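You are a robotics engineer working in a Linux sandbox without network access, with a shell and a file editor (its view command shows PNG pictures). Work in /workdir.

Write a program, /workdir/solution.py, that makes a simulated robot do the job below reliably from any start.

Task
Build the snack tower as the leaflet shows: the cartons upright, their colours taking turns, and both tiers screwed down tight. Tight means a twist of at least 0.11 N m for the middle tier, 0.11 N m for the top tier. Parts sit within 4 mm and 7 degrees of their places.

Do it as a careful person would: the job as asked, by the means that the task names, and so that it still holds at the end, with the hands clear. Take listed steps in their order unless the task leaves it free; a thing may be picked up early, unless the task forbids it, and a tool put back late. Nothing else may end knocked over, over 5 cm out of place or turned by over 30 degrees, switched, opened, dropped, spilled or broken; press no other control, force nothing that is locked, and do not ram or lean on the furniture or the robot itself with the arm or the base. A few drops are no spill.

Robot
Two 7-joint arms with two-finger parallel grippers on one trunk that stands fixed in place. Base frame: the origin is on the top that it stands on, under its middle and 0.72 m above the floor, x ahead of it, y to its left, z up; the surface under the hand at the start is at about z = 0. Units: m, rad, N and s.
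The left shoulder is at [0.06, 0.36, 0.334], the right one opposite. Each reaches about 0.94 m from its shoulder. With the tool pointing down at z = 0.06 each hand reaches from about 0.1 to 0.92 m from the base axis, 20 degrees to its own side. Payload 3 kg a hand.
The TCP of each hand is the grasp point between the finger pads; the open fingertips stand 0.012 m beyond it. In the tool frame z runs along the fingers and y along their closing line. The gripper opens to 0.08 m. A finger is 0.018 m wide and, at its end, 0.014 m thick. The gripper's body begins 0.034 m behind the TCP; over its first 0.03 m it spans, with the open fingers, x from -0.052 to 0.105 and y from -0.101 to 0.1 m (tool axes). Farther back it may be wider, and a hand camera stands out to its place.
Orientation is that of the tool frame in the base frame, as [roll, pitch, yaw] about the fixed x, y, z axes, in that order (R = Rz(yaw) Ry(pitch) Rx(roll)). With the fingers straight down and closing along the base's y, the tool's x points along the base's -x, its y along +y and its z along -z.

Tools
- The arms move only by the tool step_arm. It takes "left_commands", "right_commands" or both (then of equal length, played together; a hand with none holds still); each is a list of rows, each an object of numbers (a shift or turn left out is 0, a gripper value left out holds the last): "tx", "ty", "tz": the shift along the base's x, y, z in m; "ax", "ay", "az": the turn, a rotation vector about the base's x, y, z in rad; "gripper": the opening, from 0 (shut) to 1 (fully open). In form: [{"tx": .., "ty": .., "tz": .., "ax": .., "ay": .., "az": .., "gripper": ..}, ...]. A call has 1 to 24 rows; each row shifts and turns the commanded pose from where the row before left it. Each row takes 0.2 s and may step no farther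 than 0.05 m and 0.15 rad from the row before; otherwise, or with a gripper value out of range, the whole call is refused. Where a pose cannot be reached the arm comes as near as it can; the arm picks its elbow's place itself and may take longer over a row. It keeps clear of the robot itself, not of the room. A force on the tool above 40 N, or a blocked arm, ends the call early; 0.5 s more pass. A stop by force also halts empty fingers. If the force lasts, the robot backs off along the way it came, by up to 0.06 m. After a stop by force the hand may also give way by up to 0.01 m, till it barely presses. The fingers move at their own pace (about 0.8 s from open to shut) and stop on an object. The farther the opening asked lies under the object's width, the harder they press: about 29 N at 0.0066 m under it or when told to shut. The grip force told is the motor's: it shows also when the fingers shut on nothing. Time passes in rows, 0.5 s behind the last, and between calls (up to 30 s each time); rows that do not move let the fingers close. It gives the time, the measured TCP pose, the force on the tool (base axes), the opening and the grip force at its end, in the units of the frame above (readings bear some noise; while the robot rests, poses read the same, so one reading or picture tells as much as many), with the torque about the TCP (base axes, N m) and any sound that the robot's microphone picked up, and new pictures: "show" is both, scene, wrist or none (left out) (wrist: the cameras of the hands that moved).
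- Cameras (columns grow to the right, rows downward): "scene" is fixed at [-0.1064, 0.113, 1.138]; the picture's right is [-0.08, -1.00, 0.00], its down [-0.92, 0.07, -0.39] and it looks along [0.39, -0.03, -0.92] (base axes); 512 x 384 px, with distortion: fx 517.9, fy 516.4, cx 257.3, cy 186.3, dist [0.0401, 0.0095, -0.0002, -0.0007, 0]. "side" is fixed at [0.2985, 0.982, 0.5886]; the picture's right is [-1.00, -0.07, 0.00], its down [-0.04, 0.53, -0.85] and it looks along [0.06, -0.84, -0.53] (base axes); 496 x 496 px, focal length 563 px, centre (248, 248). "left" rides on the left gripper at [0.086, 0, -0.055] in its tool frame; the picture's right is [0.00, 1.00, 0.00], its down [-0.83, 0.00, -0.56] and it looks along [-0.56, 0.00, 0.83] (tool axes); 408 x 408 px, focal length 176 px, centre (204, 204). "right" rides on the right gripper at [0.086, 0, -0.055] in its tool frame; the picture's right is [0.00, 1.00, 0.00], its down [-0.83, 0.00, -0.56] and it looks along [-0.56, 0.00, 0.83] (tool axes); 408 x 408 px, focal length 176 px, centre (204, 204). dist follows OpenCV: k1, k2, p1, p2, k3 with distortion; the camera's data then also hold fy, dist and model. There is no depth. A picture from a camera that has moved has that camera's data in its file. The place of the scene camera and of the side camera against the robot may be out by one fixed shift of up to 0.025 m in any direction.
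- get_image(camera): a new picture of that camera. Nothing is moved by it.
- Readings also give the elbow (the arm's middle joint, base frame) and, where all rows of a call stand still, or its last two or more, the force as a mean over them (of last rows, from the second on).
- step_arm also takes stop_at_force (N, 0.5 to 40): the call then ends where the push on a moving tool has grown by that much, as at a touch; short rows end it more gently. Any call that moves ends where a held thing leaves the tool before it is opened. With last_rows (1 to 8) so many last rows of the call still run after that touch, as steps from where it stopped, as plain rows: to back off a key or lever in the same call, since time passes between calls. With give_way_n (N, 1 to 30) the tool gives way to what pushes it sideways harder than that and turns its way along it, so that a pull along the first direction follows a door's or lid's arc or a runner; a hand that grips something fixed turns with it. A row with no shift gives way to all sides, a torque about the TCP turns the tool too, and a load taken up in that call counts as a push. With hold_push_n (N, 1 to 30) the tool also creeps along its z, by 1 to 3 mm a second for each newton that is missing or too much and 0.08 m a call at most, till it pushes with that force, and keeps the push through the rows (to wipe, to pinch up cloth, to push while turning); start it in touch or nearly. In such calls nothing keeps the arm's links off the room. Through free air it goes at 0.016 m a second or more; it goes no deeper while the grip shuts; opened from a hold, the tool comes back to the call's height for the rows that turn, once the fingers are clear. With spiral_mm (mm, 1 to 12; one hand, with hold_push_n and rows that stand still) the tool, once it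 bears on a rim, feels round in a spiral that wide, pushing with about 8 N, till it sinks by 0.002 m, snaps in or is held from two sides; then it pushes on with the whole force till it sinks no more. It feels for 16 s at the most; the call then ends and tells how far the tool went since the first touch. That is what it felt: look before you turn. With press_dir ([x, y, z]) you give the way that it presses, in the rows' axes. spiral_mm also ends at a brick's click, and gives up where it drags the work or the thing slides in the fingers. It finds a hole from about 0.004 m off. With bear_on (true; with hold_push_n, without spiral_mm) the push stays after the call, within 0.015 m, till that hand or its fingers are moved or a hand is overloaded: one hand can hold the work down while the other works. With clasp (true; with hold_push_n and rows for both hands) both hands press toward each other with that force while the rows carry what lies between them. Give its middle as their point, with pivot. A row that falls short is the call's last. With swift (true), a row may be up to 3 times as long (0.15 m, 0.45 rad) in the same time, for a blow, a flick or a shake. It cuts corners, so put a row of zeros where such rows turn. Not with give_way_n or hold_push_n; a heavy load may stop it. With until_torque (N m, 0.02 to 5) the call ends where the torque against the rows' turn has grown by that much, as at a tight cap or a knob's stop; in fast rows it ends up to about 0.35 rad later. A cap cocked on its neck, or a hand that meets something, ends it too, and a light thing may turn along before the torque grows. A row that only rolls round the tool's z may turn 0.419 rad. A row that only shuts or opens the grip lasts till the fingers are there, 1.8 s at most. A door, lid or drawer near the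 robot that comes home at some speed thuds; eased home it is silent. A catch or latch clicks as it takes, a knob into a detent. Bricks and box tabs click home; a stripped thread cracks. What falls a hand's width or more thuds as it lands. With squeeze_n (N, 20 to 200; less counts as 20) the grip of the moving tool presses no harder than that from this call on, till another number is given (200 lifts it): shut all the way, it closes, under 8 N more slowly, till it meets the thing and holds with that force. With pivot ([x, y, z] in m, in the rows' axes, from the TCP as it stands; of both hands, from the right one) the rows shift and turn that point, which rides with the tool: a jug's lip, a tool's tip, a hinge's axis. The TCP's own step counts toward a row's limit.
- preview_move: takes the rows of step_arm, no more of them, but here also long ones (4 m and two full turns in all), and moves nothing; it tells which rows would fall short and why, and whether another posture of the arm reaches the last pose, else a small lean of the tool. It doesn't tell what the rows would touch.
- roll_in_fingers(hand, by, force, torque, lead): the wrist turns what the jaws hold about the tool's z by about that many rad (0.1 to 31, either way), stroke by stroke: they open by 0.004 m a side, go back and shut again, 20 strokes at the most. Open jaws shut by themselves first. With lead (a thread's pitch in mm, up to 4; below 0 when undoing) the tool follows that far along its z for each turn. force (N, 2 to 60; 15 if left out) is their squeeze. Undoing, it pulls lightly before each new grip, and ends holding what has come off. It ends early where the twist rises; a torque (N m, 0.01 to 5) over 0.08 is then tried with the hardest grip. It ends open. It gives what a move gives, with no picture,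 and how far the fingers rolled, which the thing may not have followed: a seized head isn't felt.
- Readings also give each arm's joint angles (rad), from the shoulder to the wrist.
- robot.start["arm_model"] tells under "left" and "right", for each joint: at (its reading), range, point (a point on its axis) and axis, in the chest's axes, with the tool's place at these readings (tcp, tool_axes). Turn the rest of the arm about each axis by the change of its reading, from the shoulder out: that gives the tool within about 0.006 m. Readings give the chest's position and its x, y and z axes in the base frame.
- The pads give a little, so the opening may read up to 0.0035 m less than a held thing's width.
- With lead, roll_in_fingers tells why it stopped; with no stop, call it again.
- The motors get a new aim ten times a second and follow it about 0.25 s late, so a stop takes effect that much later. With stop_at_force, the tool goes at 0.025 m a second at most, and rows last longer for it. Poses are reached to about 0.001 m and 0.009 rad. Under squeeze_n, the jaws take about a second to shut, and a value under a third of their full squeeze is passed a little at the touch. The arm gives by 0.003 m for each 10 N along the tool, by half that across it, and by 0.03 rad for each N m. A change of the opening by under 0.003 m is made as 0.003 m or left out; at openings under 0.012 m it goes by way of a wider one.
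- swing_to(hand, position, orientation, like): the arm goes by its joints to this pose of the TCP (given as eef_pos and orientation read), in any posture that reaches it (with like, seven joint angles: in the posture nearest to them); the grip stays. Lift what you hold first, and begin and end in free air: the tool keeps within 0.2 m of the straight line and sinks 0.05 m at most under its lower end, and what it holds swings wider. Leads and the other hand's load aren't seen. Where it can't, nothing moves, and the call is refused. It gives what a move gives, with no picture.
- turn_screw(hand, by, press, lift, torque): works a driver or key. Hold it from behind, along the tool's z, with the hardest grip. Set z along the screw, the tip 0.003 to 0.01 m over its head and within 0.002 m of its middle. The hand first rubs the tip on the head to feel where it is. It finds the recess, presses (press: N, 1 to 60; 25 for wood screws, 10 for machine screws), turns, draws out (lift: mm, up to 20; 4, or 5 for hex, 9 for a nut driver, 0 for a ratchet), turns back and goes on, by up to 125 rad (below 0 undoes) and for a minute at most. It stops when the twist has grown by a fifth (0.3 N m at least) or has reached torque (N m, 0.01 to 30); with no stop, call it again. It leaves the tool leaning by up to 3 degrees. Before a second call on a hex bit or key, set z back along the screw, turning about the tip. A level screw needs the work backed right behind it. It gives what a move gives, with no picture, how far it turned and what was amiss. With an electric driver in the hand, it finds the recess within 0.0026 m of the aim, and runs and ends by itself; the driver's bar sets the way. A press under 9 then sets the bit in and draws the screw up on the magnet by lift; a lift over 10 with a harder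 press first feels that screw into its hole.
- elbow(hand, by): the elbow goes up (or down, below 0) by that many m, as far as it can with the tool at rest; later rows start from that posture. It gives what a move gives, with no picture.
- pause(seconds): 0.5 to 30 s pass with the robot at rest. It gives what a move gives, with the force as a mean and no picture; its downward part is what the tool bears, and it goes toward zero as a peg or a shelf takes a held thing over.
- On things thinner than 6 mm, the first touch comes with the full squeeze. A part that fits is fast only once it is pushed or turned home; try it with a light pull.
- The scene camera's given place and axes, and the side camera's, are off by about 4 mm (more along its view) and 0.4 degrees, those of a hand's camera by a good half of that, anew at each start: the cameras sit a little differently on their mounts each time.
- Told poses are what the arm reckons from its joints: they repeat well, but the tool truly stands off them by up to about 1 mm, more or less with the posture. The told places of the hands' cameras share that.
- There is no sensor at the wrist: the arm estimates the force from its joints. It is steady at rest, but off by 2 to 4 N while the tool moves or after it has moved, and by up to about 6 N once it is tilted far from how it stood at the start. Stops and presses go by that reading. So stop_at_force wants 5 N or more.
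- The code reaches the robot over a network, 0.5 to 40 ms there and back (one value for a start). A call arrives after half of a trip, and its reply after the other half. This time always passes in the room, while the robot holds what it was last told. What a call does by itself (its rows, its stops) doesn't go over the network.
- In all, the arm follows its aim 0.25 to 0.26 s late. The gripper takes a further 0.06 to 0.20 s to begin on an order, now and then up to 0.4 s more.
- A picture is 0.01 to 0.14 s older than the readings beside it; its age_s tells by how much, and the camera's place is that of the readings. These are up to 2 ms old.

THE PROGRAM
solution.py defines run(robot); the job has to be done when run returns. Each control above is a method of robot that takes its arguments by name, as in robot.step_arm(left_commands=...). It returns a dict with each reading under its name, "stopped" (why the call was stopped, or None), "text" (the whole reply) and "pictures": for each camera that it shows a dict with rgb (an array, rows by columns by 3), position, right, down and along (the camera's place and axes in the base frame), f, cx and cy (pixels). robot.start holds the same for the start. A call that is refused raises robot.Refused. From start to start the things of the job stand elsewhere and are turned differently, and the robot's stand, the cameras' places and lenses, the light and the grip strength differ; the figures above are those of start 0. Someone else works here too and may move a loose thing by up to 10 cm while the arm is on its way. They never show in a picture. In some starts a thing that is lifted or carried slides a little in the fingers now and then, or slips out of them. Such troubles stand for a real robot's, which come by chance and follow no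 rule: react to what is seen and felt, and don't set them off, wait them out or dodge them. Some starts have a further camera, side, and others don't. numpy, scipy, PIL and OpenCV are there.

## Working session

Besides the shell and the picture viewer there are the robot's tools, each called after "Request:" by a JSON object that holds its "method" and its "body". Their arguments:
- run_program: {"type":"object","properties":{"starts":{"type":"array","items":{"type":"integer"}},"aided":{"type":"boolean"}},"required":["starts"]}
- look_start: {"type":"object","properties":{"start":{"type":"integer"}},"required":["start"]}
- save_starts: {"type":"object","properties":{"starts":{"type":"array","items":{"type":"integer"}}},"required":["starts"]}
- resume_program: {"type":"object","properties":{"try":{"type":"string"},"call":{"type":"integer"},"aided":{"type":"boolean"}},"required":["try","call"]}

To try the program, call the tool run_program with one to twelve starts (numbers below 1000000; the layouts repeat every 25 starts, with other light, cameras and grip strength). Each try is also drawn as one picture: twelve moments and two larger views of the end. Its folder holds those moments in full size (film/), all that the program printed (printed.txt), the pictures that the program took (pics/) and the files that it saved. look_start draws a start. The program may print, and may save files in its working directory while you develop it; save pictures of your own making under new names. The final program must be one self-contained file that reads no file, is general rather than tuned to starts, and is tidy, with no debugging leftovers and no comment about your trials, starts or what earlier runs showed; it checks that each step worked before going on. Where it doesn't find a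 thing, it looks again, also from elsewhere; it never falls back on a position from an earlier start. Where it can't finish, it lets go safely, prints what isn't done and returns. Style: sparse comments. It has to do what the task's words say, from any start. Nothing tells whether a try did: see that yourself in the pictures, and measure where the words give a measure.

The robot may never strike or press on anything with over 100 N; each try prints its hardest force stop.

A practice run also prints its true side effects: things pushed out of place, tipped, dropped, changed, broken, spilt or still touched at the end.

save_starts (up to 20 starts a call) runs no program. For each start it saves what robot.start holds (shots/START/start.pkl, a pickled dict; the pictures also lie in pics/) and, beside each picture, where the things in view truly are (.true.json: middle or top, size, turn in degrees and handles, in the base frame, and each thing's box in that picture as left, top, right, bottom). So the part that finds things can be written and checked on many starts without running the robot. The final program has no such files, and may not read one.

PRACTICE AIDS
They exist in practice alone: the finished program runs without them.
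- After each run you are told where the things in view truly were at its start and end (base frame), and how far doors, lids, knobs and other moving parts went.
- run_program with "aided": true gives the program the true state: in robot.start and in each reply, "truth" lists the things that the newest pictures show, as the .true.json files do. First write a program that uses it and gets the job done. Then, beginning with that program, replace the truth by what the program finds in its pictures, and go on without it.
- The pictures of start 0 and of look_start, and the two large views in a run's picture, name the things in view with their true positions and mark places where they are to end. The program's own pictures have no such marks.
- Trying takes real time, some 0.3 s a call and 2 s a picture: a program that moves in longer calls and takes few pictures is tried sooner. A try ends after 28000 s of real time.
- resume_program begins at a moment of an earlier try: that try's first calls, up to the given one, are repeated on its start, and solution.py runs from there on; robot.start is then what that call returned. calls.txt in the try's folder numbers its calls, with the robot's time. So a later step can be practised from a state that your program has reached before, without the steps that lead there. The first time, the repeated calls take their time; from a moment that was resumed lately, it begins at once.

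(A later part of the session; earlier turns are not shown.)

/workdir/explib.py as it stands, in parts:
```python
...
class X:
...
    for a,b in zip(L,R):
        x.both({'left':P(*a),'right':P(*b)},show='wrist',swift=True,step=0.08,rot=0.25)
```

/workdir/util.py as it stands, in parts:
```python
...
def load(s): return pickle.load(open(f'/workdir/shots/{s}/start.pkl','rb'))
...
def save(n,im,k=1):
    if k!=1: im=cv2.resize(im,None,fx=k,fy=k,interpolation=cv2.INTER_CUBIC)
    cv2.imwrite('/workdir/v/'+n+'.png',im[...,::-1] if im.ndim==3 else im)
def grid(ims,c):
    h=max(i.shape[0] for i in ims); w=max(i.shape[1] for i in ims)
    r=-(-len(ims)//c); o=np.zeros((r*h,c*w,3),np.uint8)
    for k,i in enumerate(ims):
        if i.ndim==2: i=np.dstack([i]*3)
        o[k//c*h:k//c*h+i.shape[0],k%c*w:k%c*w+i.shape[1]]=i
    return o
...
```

View /workdir/v/a.png

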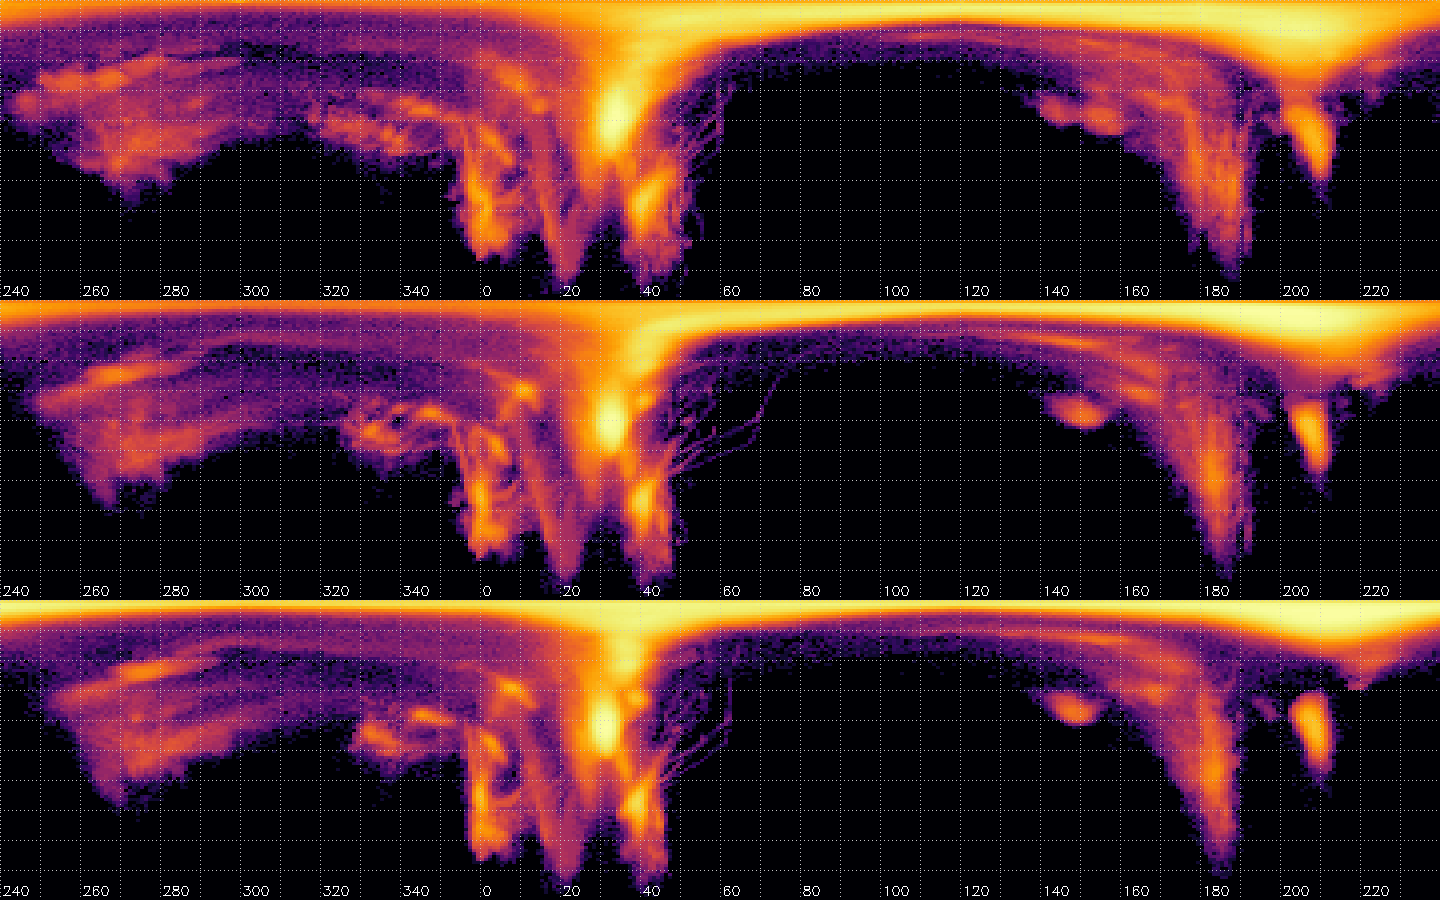

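```bash
cd /workdir && ls && cat util.py && cat explib.py && ls runs && python -c "import numpy, scipy, cv2; print(numpy.__version__, scipy.__version__, cv2.__version__)"
```

```text
explib.py
mon.txt
pics
runs
shots
solution.py
start0
t1.py
util.py
v
import pickle, json, numpy as np, cv2, glob
def load(s): return pickle.load(open(f'/workdir/shots/{s}/start.pkl','rb'))
def truth(s):
    out={}
    for f in sorted(glob.glob(f'/workdir/shots/{s}/pics/*.true.json')):
        for t in json.load(open(f))['things']:
            out[(t['name'],tuple(t.get('centre',t.get('top',[]))))]=t
    return list(out.values())
def save(n,im,k=1):
    if k!=1: im=cv2.resize(im,None,fx=k,fy=k,interpolation=cv2.INTER_CUBIC)
    cv2.imwrite('/workdir/v/'+n+'.png',im[...,::-1] if im.ndim==3 else im)
def grid(ims,c):
    h=max(i.shape[0] for i in ims); w=max(i.shape[1] for i in ims)
    r=-(-len(ims)//c); o=np.zeros((r*h,c*w,3),np.uint8)
    for k,i in enumerate(ims):
        if i.ndim==2: i=np.dstack([i]*3)
        o[k//c*h:k//c*h+i.shape[0],k%c*w:k%c*w+i.shape[1]]=i
    return o
def camR(p): return np.array([p['right'],p['down'],p['along']],float).T
def back(p,u,v,z=0):
    d=camR(p)@np.array([(u-p['cx'])/p['f'],(v-p['cy'])/p.get('fy',p['f']),1]); o=np.array(p['position'])
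    return o+d*(z-o[2])/d[2]
def proj(p,X):
    c=(np.asarray(X)-p['position'])@camR(p); x=c[...,0]/c[...,2]; y=c[...,1]/c[...,2]
    if 'dist' in p:
        r=x*x+y*y; k=1+p['dist'][0]*r+p['dist'][1]*r*r; x=x*k;y=y*k
    uv=np.stack([x*p['f']+p['cx'],y*p.get('fy',p['f'])+p['cy']],-1)
    uv[c[...,2]<=0]=-1e4
    return uv
def ortho(p,z=0,res=0.004):
    x,y=np.meshgrid(np.arange(1.0,-0.2,-res),np.arange(1.0,-1.1,-res),indexing='ij')
    uv=proj(p,np.stack([x,y,0*x+z],-1)).astype(np.float32)
    return cv2.remap(p['rgb'],uv[...,0]-.5,uv[...,1]-.5,cv2.INTER_LINEAR)
import numpy as np, pickle, time, os, sys
from scipy.spatial.transform import Rotation as Rot
DOWN=np.diag([-1.,1,-1])
def rz(a): return Rot.from_rotvec([0,0,a]).as_matrix()
def ry(a): return Rot.from_rotvec([0,a,0]).as_matrix()
def rx(a): return Rot.from_rotvec([a,0,0]).as_matrix()
D=np.radians
class X:
    def __init__(s,robot):
        s.r=robot; s.last=dict(robot.start); s.log=[]
    def up(s,r):
        s.last.update(r); return r
    def pose(s,h):
        return np.array(s.last[h+'_eef_pos']),Rot.from_euler('xyz',s.last[h+'_orientation']).as_matrix()
    def go(s,h,p,R=None,g=None,step=0.04,**kw):
        p0,R0=s.pose(h)
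        if R is None: R=R0
        d=np.array(p)-p0; w=Rot.from_matrix(R@R0.T).as_rotvec()
        n=int(max(1,np.ceil(np.linalg.norm(d)/step),np.ceil(np.linalg.norm(w)/0.14)))
        row=dict(zip(['tx','ty','tz','ax','ay','az'],map(float,np.r_[d,w]/n)))
        if g is not None: row['gripper']=g
        while n>0:
            k=min(n,24); n-=k
            r=s.up(s.r.step_arm(**{h+'_commands':[row]*k},**kw))
            if r['stopped']: print('STOP',r['stopped']); break
        p1,R1=s.pose(h)
        print('go',h,np.round(p,3),'err',np.round((p1-p)*1000,1),np.round(Rot.from_matrix(R1@R.T).as_rotvec(),4),'F',r[h+'_ft_force'],'q',r[h+'_joint angles'],'t',r['time_s'],round(time.time()%10000,1))
        return r
    def grip(s,h,g,**kw):
        r=s.up(s.r.step_arm(**{h+'_commands':[{'gripper':g}]},**kw))
        print('grip',h,g,r[h+'_width'],r[h+'_gripper_force'],r['stopped'])
        return r
    def pic(s,c,tag=''):
        r=s.r.get_image(camera=c)
        s.log.append(dict(tag=tag,cam=c,pic=r['pictures'][c],truth=r.get('truth'),state={k:v for k,v in s.last.items() if k not in('pictures','truth')}))
        return r
    def save(s):
        pickle.dump(s.log,open('log.pkl','wb'))
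    def both(s,goals,step=0.05,rot=0.149,show='none',**kw):
        ds={}
        for h,(p,R) in goals.items():
            p0,R0=s.pose(h); ds[h]=np.r_[np.array(p)-p0,Rot.from_matrix(R@R0.T).as_rotvec()]
        n=int(max(max(1,np.ceil(np.linalg.norm(d[:3])/step*1.01),np.ceil(np.linalg.norm(d[3:])/rot)) for d in ds.values()))
        r=s.up(s.r.step_arm(**{h+'_commands':[dict(zip(['tx','ty','tz','ax','ay','az'],map(float,d/n)))]*n for h,d in ds.items()},show=show,**kw))
        for h,(p,R) in goals.items():
            p1,R1=s.pose(h)
            print('go',h,n,np.round(p,3),'err',np.round((p1-p)*1000,1),np.round(Rot.from_matrix(R1@R.T).as_rotvec(),4),'q',r[h+'_joint angles'],'t',r['time_s'],round(time.time()%10000,1),r['stopped'])
        for c,pic in r['pictures'].items():
            s.log.append(dict(tag='survey',cam=c,pic=pic,truth=r.get('truth'),state={k:v for k,v in s.last.items() if k not in('pictures','truth')}))
        return r
def P(x,y,z,yaw=0,tilt=0): return np.array([x,y,z]),rz(D(yaw))@ry(D(tilt))@DOWN
_f=open('out.txt','w')
def print(*a):
    _f.write(' '.join(map(str,a))+'\n'); _f.flush()
START=int(os.getcwd().split('start')[-1].split('_')[0])
def thing(x,name,k=0): return [t for t in x.last['truth'] if name in t['name']][k]
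def brief(r,h): print('   ',{k.replace(h+'_',''):v for k,v in r.items() if k not in('text','truth','pictures') and not k.startswith(('chest','left' if h=='right' else 'right')) and 'elbow' not in k and 'allow' not in k})
def survey(x):
    L=[(0.36,0.52,0.25,-25,15),(0.48,0.45,0.27,-100,15),(0.46,0.27,0.27,-170,8),(0.38,0.33,0.25,-85,25),(0.32,0.17,0.25,0,17),(0.45,0.10,0.27,70,17)]
    R=[(0.33,-0.02,0.25,20,15),(0.46,-0.10,0.27,95,15),(0.45,-0.22,0.27,165,5),(0.42,-0.28,0.27,90,0),(0.39,-0.30,0.25,5,17),(0.36,-0.31,0.23,-60,25)]
    for a,b in zip(L,R):
        x.both({'left':P(*a),'right':P(*b)},show='wrist',swift=True,step=0.08,rot=0.25)
003_start0
004_start0
004_start1
004_start2
004_start3
005_start10
005_start108
005_start11
005_start22
005_start25
005_start33
005_start4
005_start5
005_start58
005_start6
005_start7
005_start9
2.3.5 1.16.1 4.12.0
```

View /workdir/start0/pics/000_scene.png

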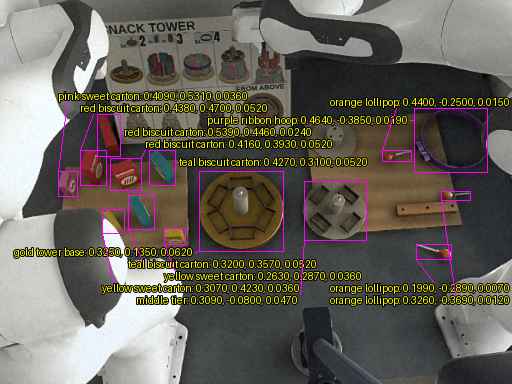

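```bash
cd /workdir && cat > t1.py <<'E'
from util import *
L=pickle.load(open('runs/005_start4/log.pkl','rb'))
print(len(L), L[0]['pic'].keys(), L[0]['truth'][0])
save('a',grid([l['pic']['rgb'] for l in L[0::2]]+[l['pic']['rgb'] for l in L[1::2]],4))
L=pickle.load(open('runs/003_start0/log.pkl','rb'))
print([(i,l['tag'],l['cam']) for i,l in enumerate(L)])
save('b',grid([l['pic']['rgb'] for l in L if l['cam'] in('left','right')][:16],4))
print({k:v for k,v in L[0]['pic'].items() if k!='rgb'})
print(L[0]['state'].keys())
E
python t1.py
```

```text
12 dict_keys(['position', 'right', 'down', 'along', 'f', 'cx', 'cy', 'age_s', 'rgb']) {'name': 'gold tower base', 'centre': [0.372, 0.105, 0.062], 'size': [0.194, 0.194, 0.124], 'yaw': 89.0, 'tilt': 0, 'foot_top_z': [0.0, 0.124]}
[(0, '', 'right'), (1, 'base', 'right'), (2, 'base', 'right'), (3, 'leaf', 'right'), (4, 'leaf', 'right'), (5, 'leaf', 'right'), (6, 'leaf', 'right'), (7, 'leaf', 'right'), (8, 'mid', 'right'), (9, 'top', 'right'), (10, 'lol', 'right'), (11, 'hoop', 'right'), (12, 'hoop', 'right'), (13, 'holder', 'right'), (14, '', 'scene'), (15, '', 'side')]
{'position': array([0.3133, 0.0497, 0.3541]), 'right': array([-1.7e-03,  1.0e+00,  2.0e-04]), 'down': array([0.8253, 0.0013, 0.5648]), 'along': array([ 0.5648,  0.0012, -0.8253]), 'f': 175.7, 'cx': 204.0, 'cy': 204.0, 'age_s': 0.027}
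dict_keys(['stopped', 'text', 'time_s', 'left_eef_pos', 'left_orientation', 'left_ft_force', 'left_torque', 'left_width', 'left_gripper_force', 'left_joint angles', 'left_elbow', 'right_eef_pos', 'right_orientation', 'right_ft_force', 'right_torque', 'right_width', 'right_gripper_force', 'right_joint angles', 'right_elbow', 'chest position', 'chest axes', 'arm_model', "left joints allow a turn about the tool's z of", "right joints allow a turn about the tool's z of"])
```

View /workdir/v/a.png

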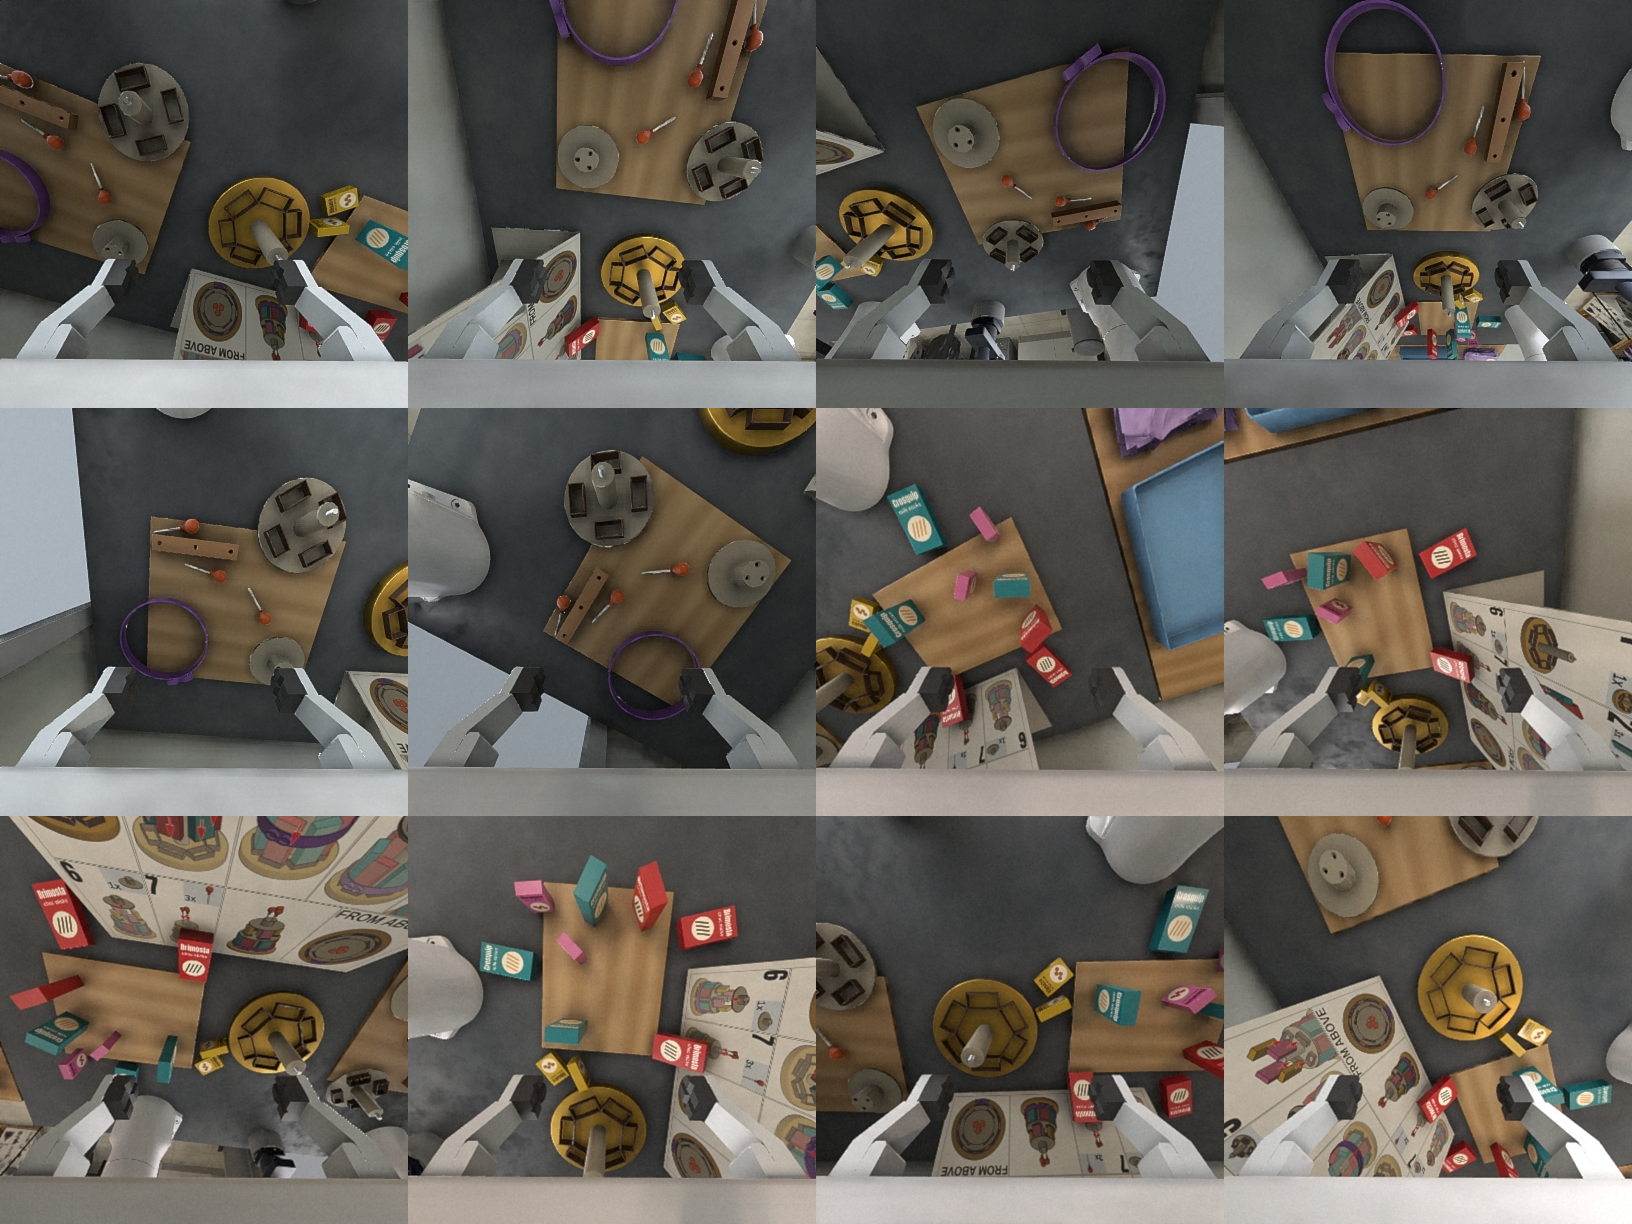

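View /workdir/v/b.png

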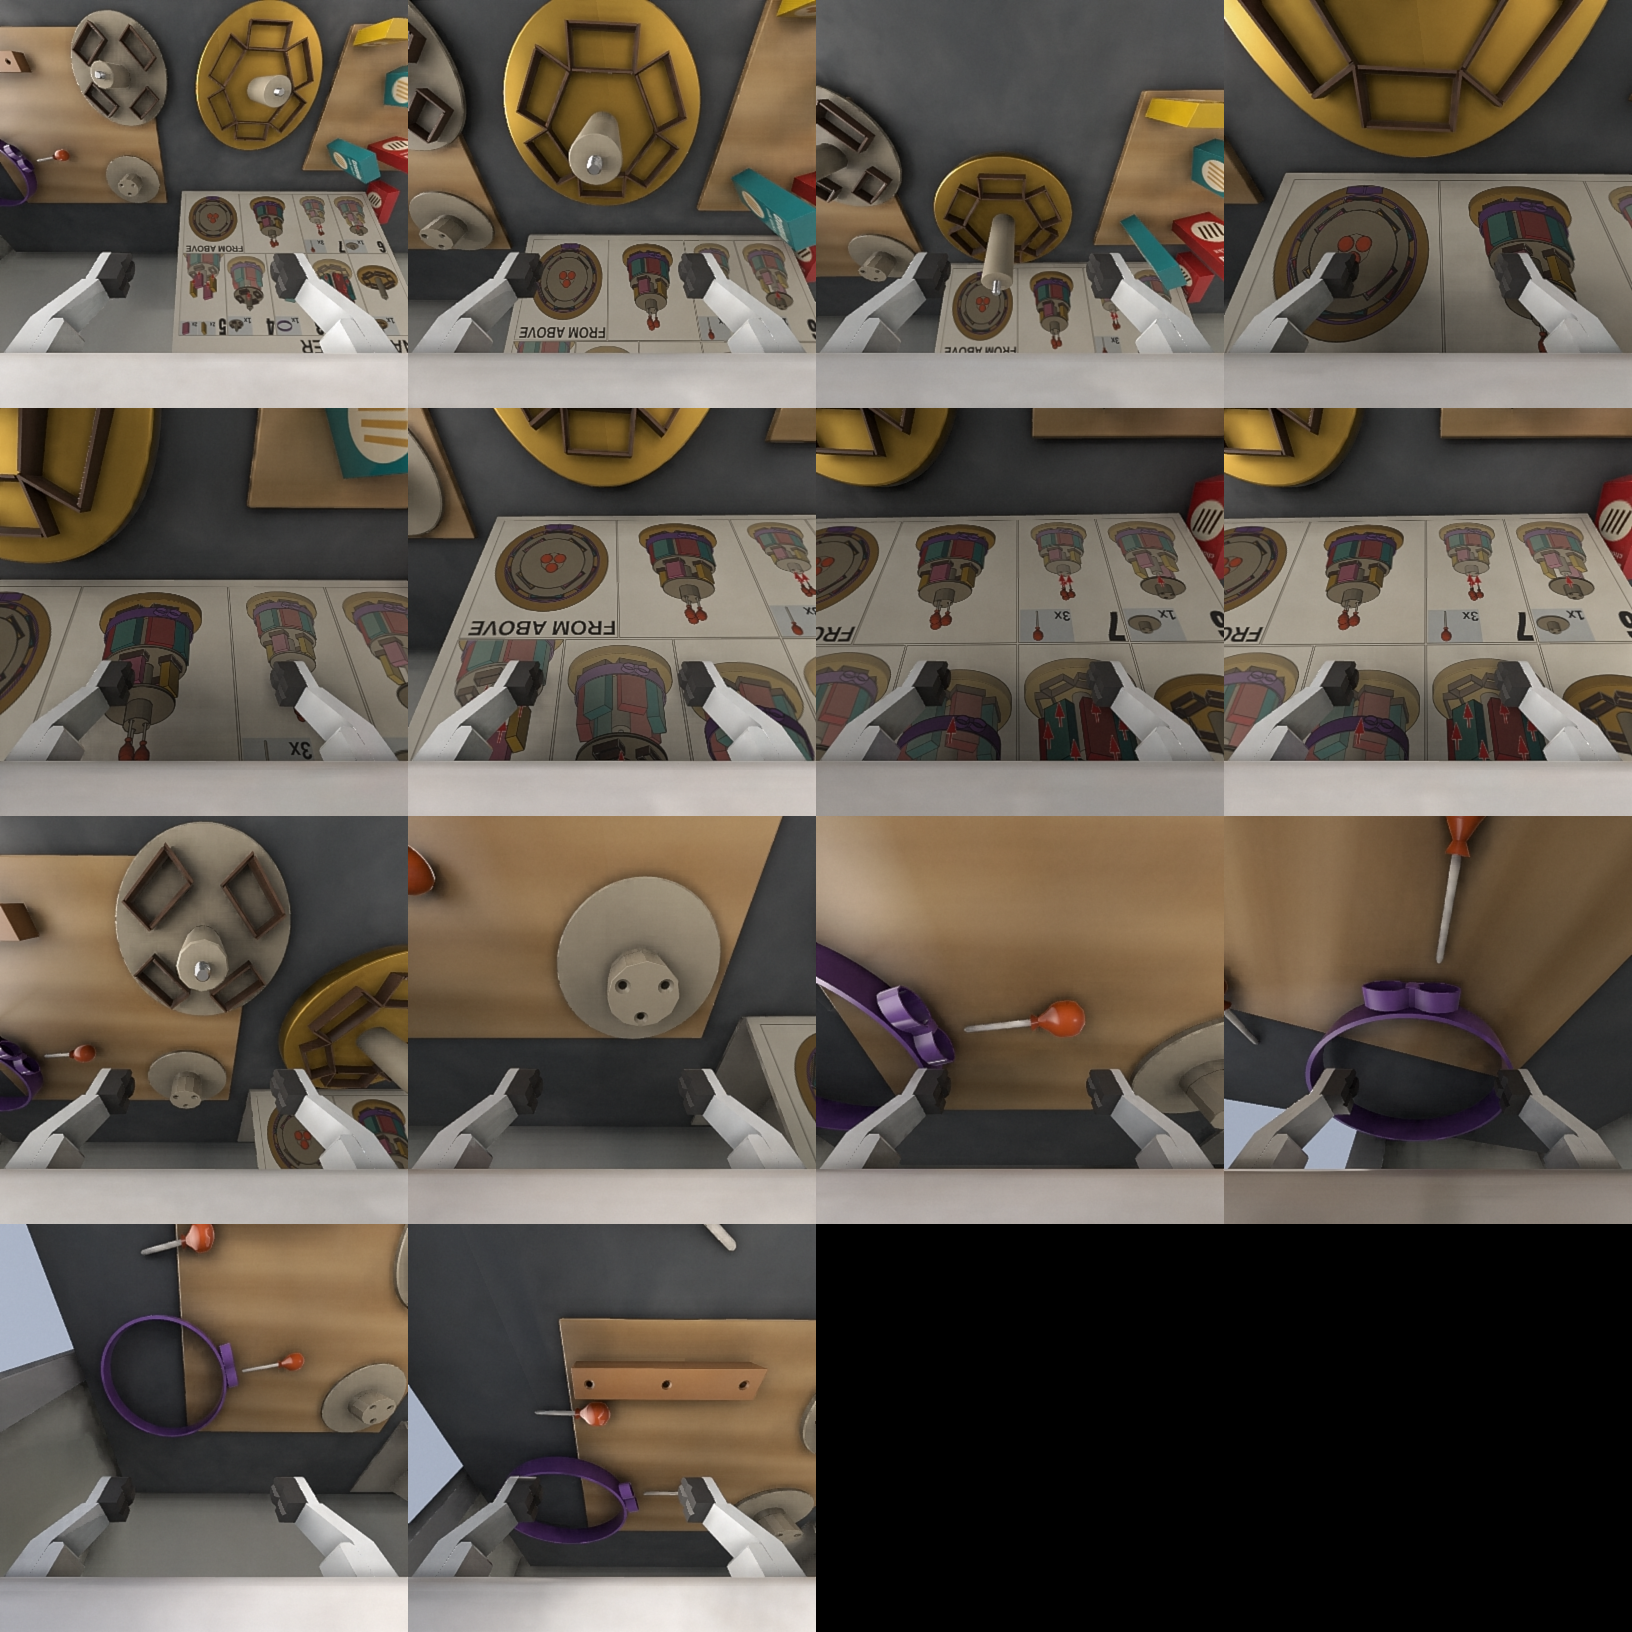

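```bash
cd /workdir && cat explib.py > solution.py && cat >> solution.py <<'E'
def run(robot):
    x=X(robot)
    pickle.dump(dict(robot.start),open('start.pkl','wb'))
    survey(x); x.save()
E
```

```text
(no output)
```

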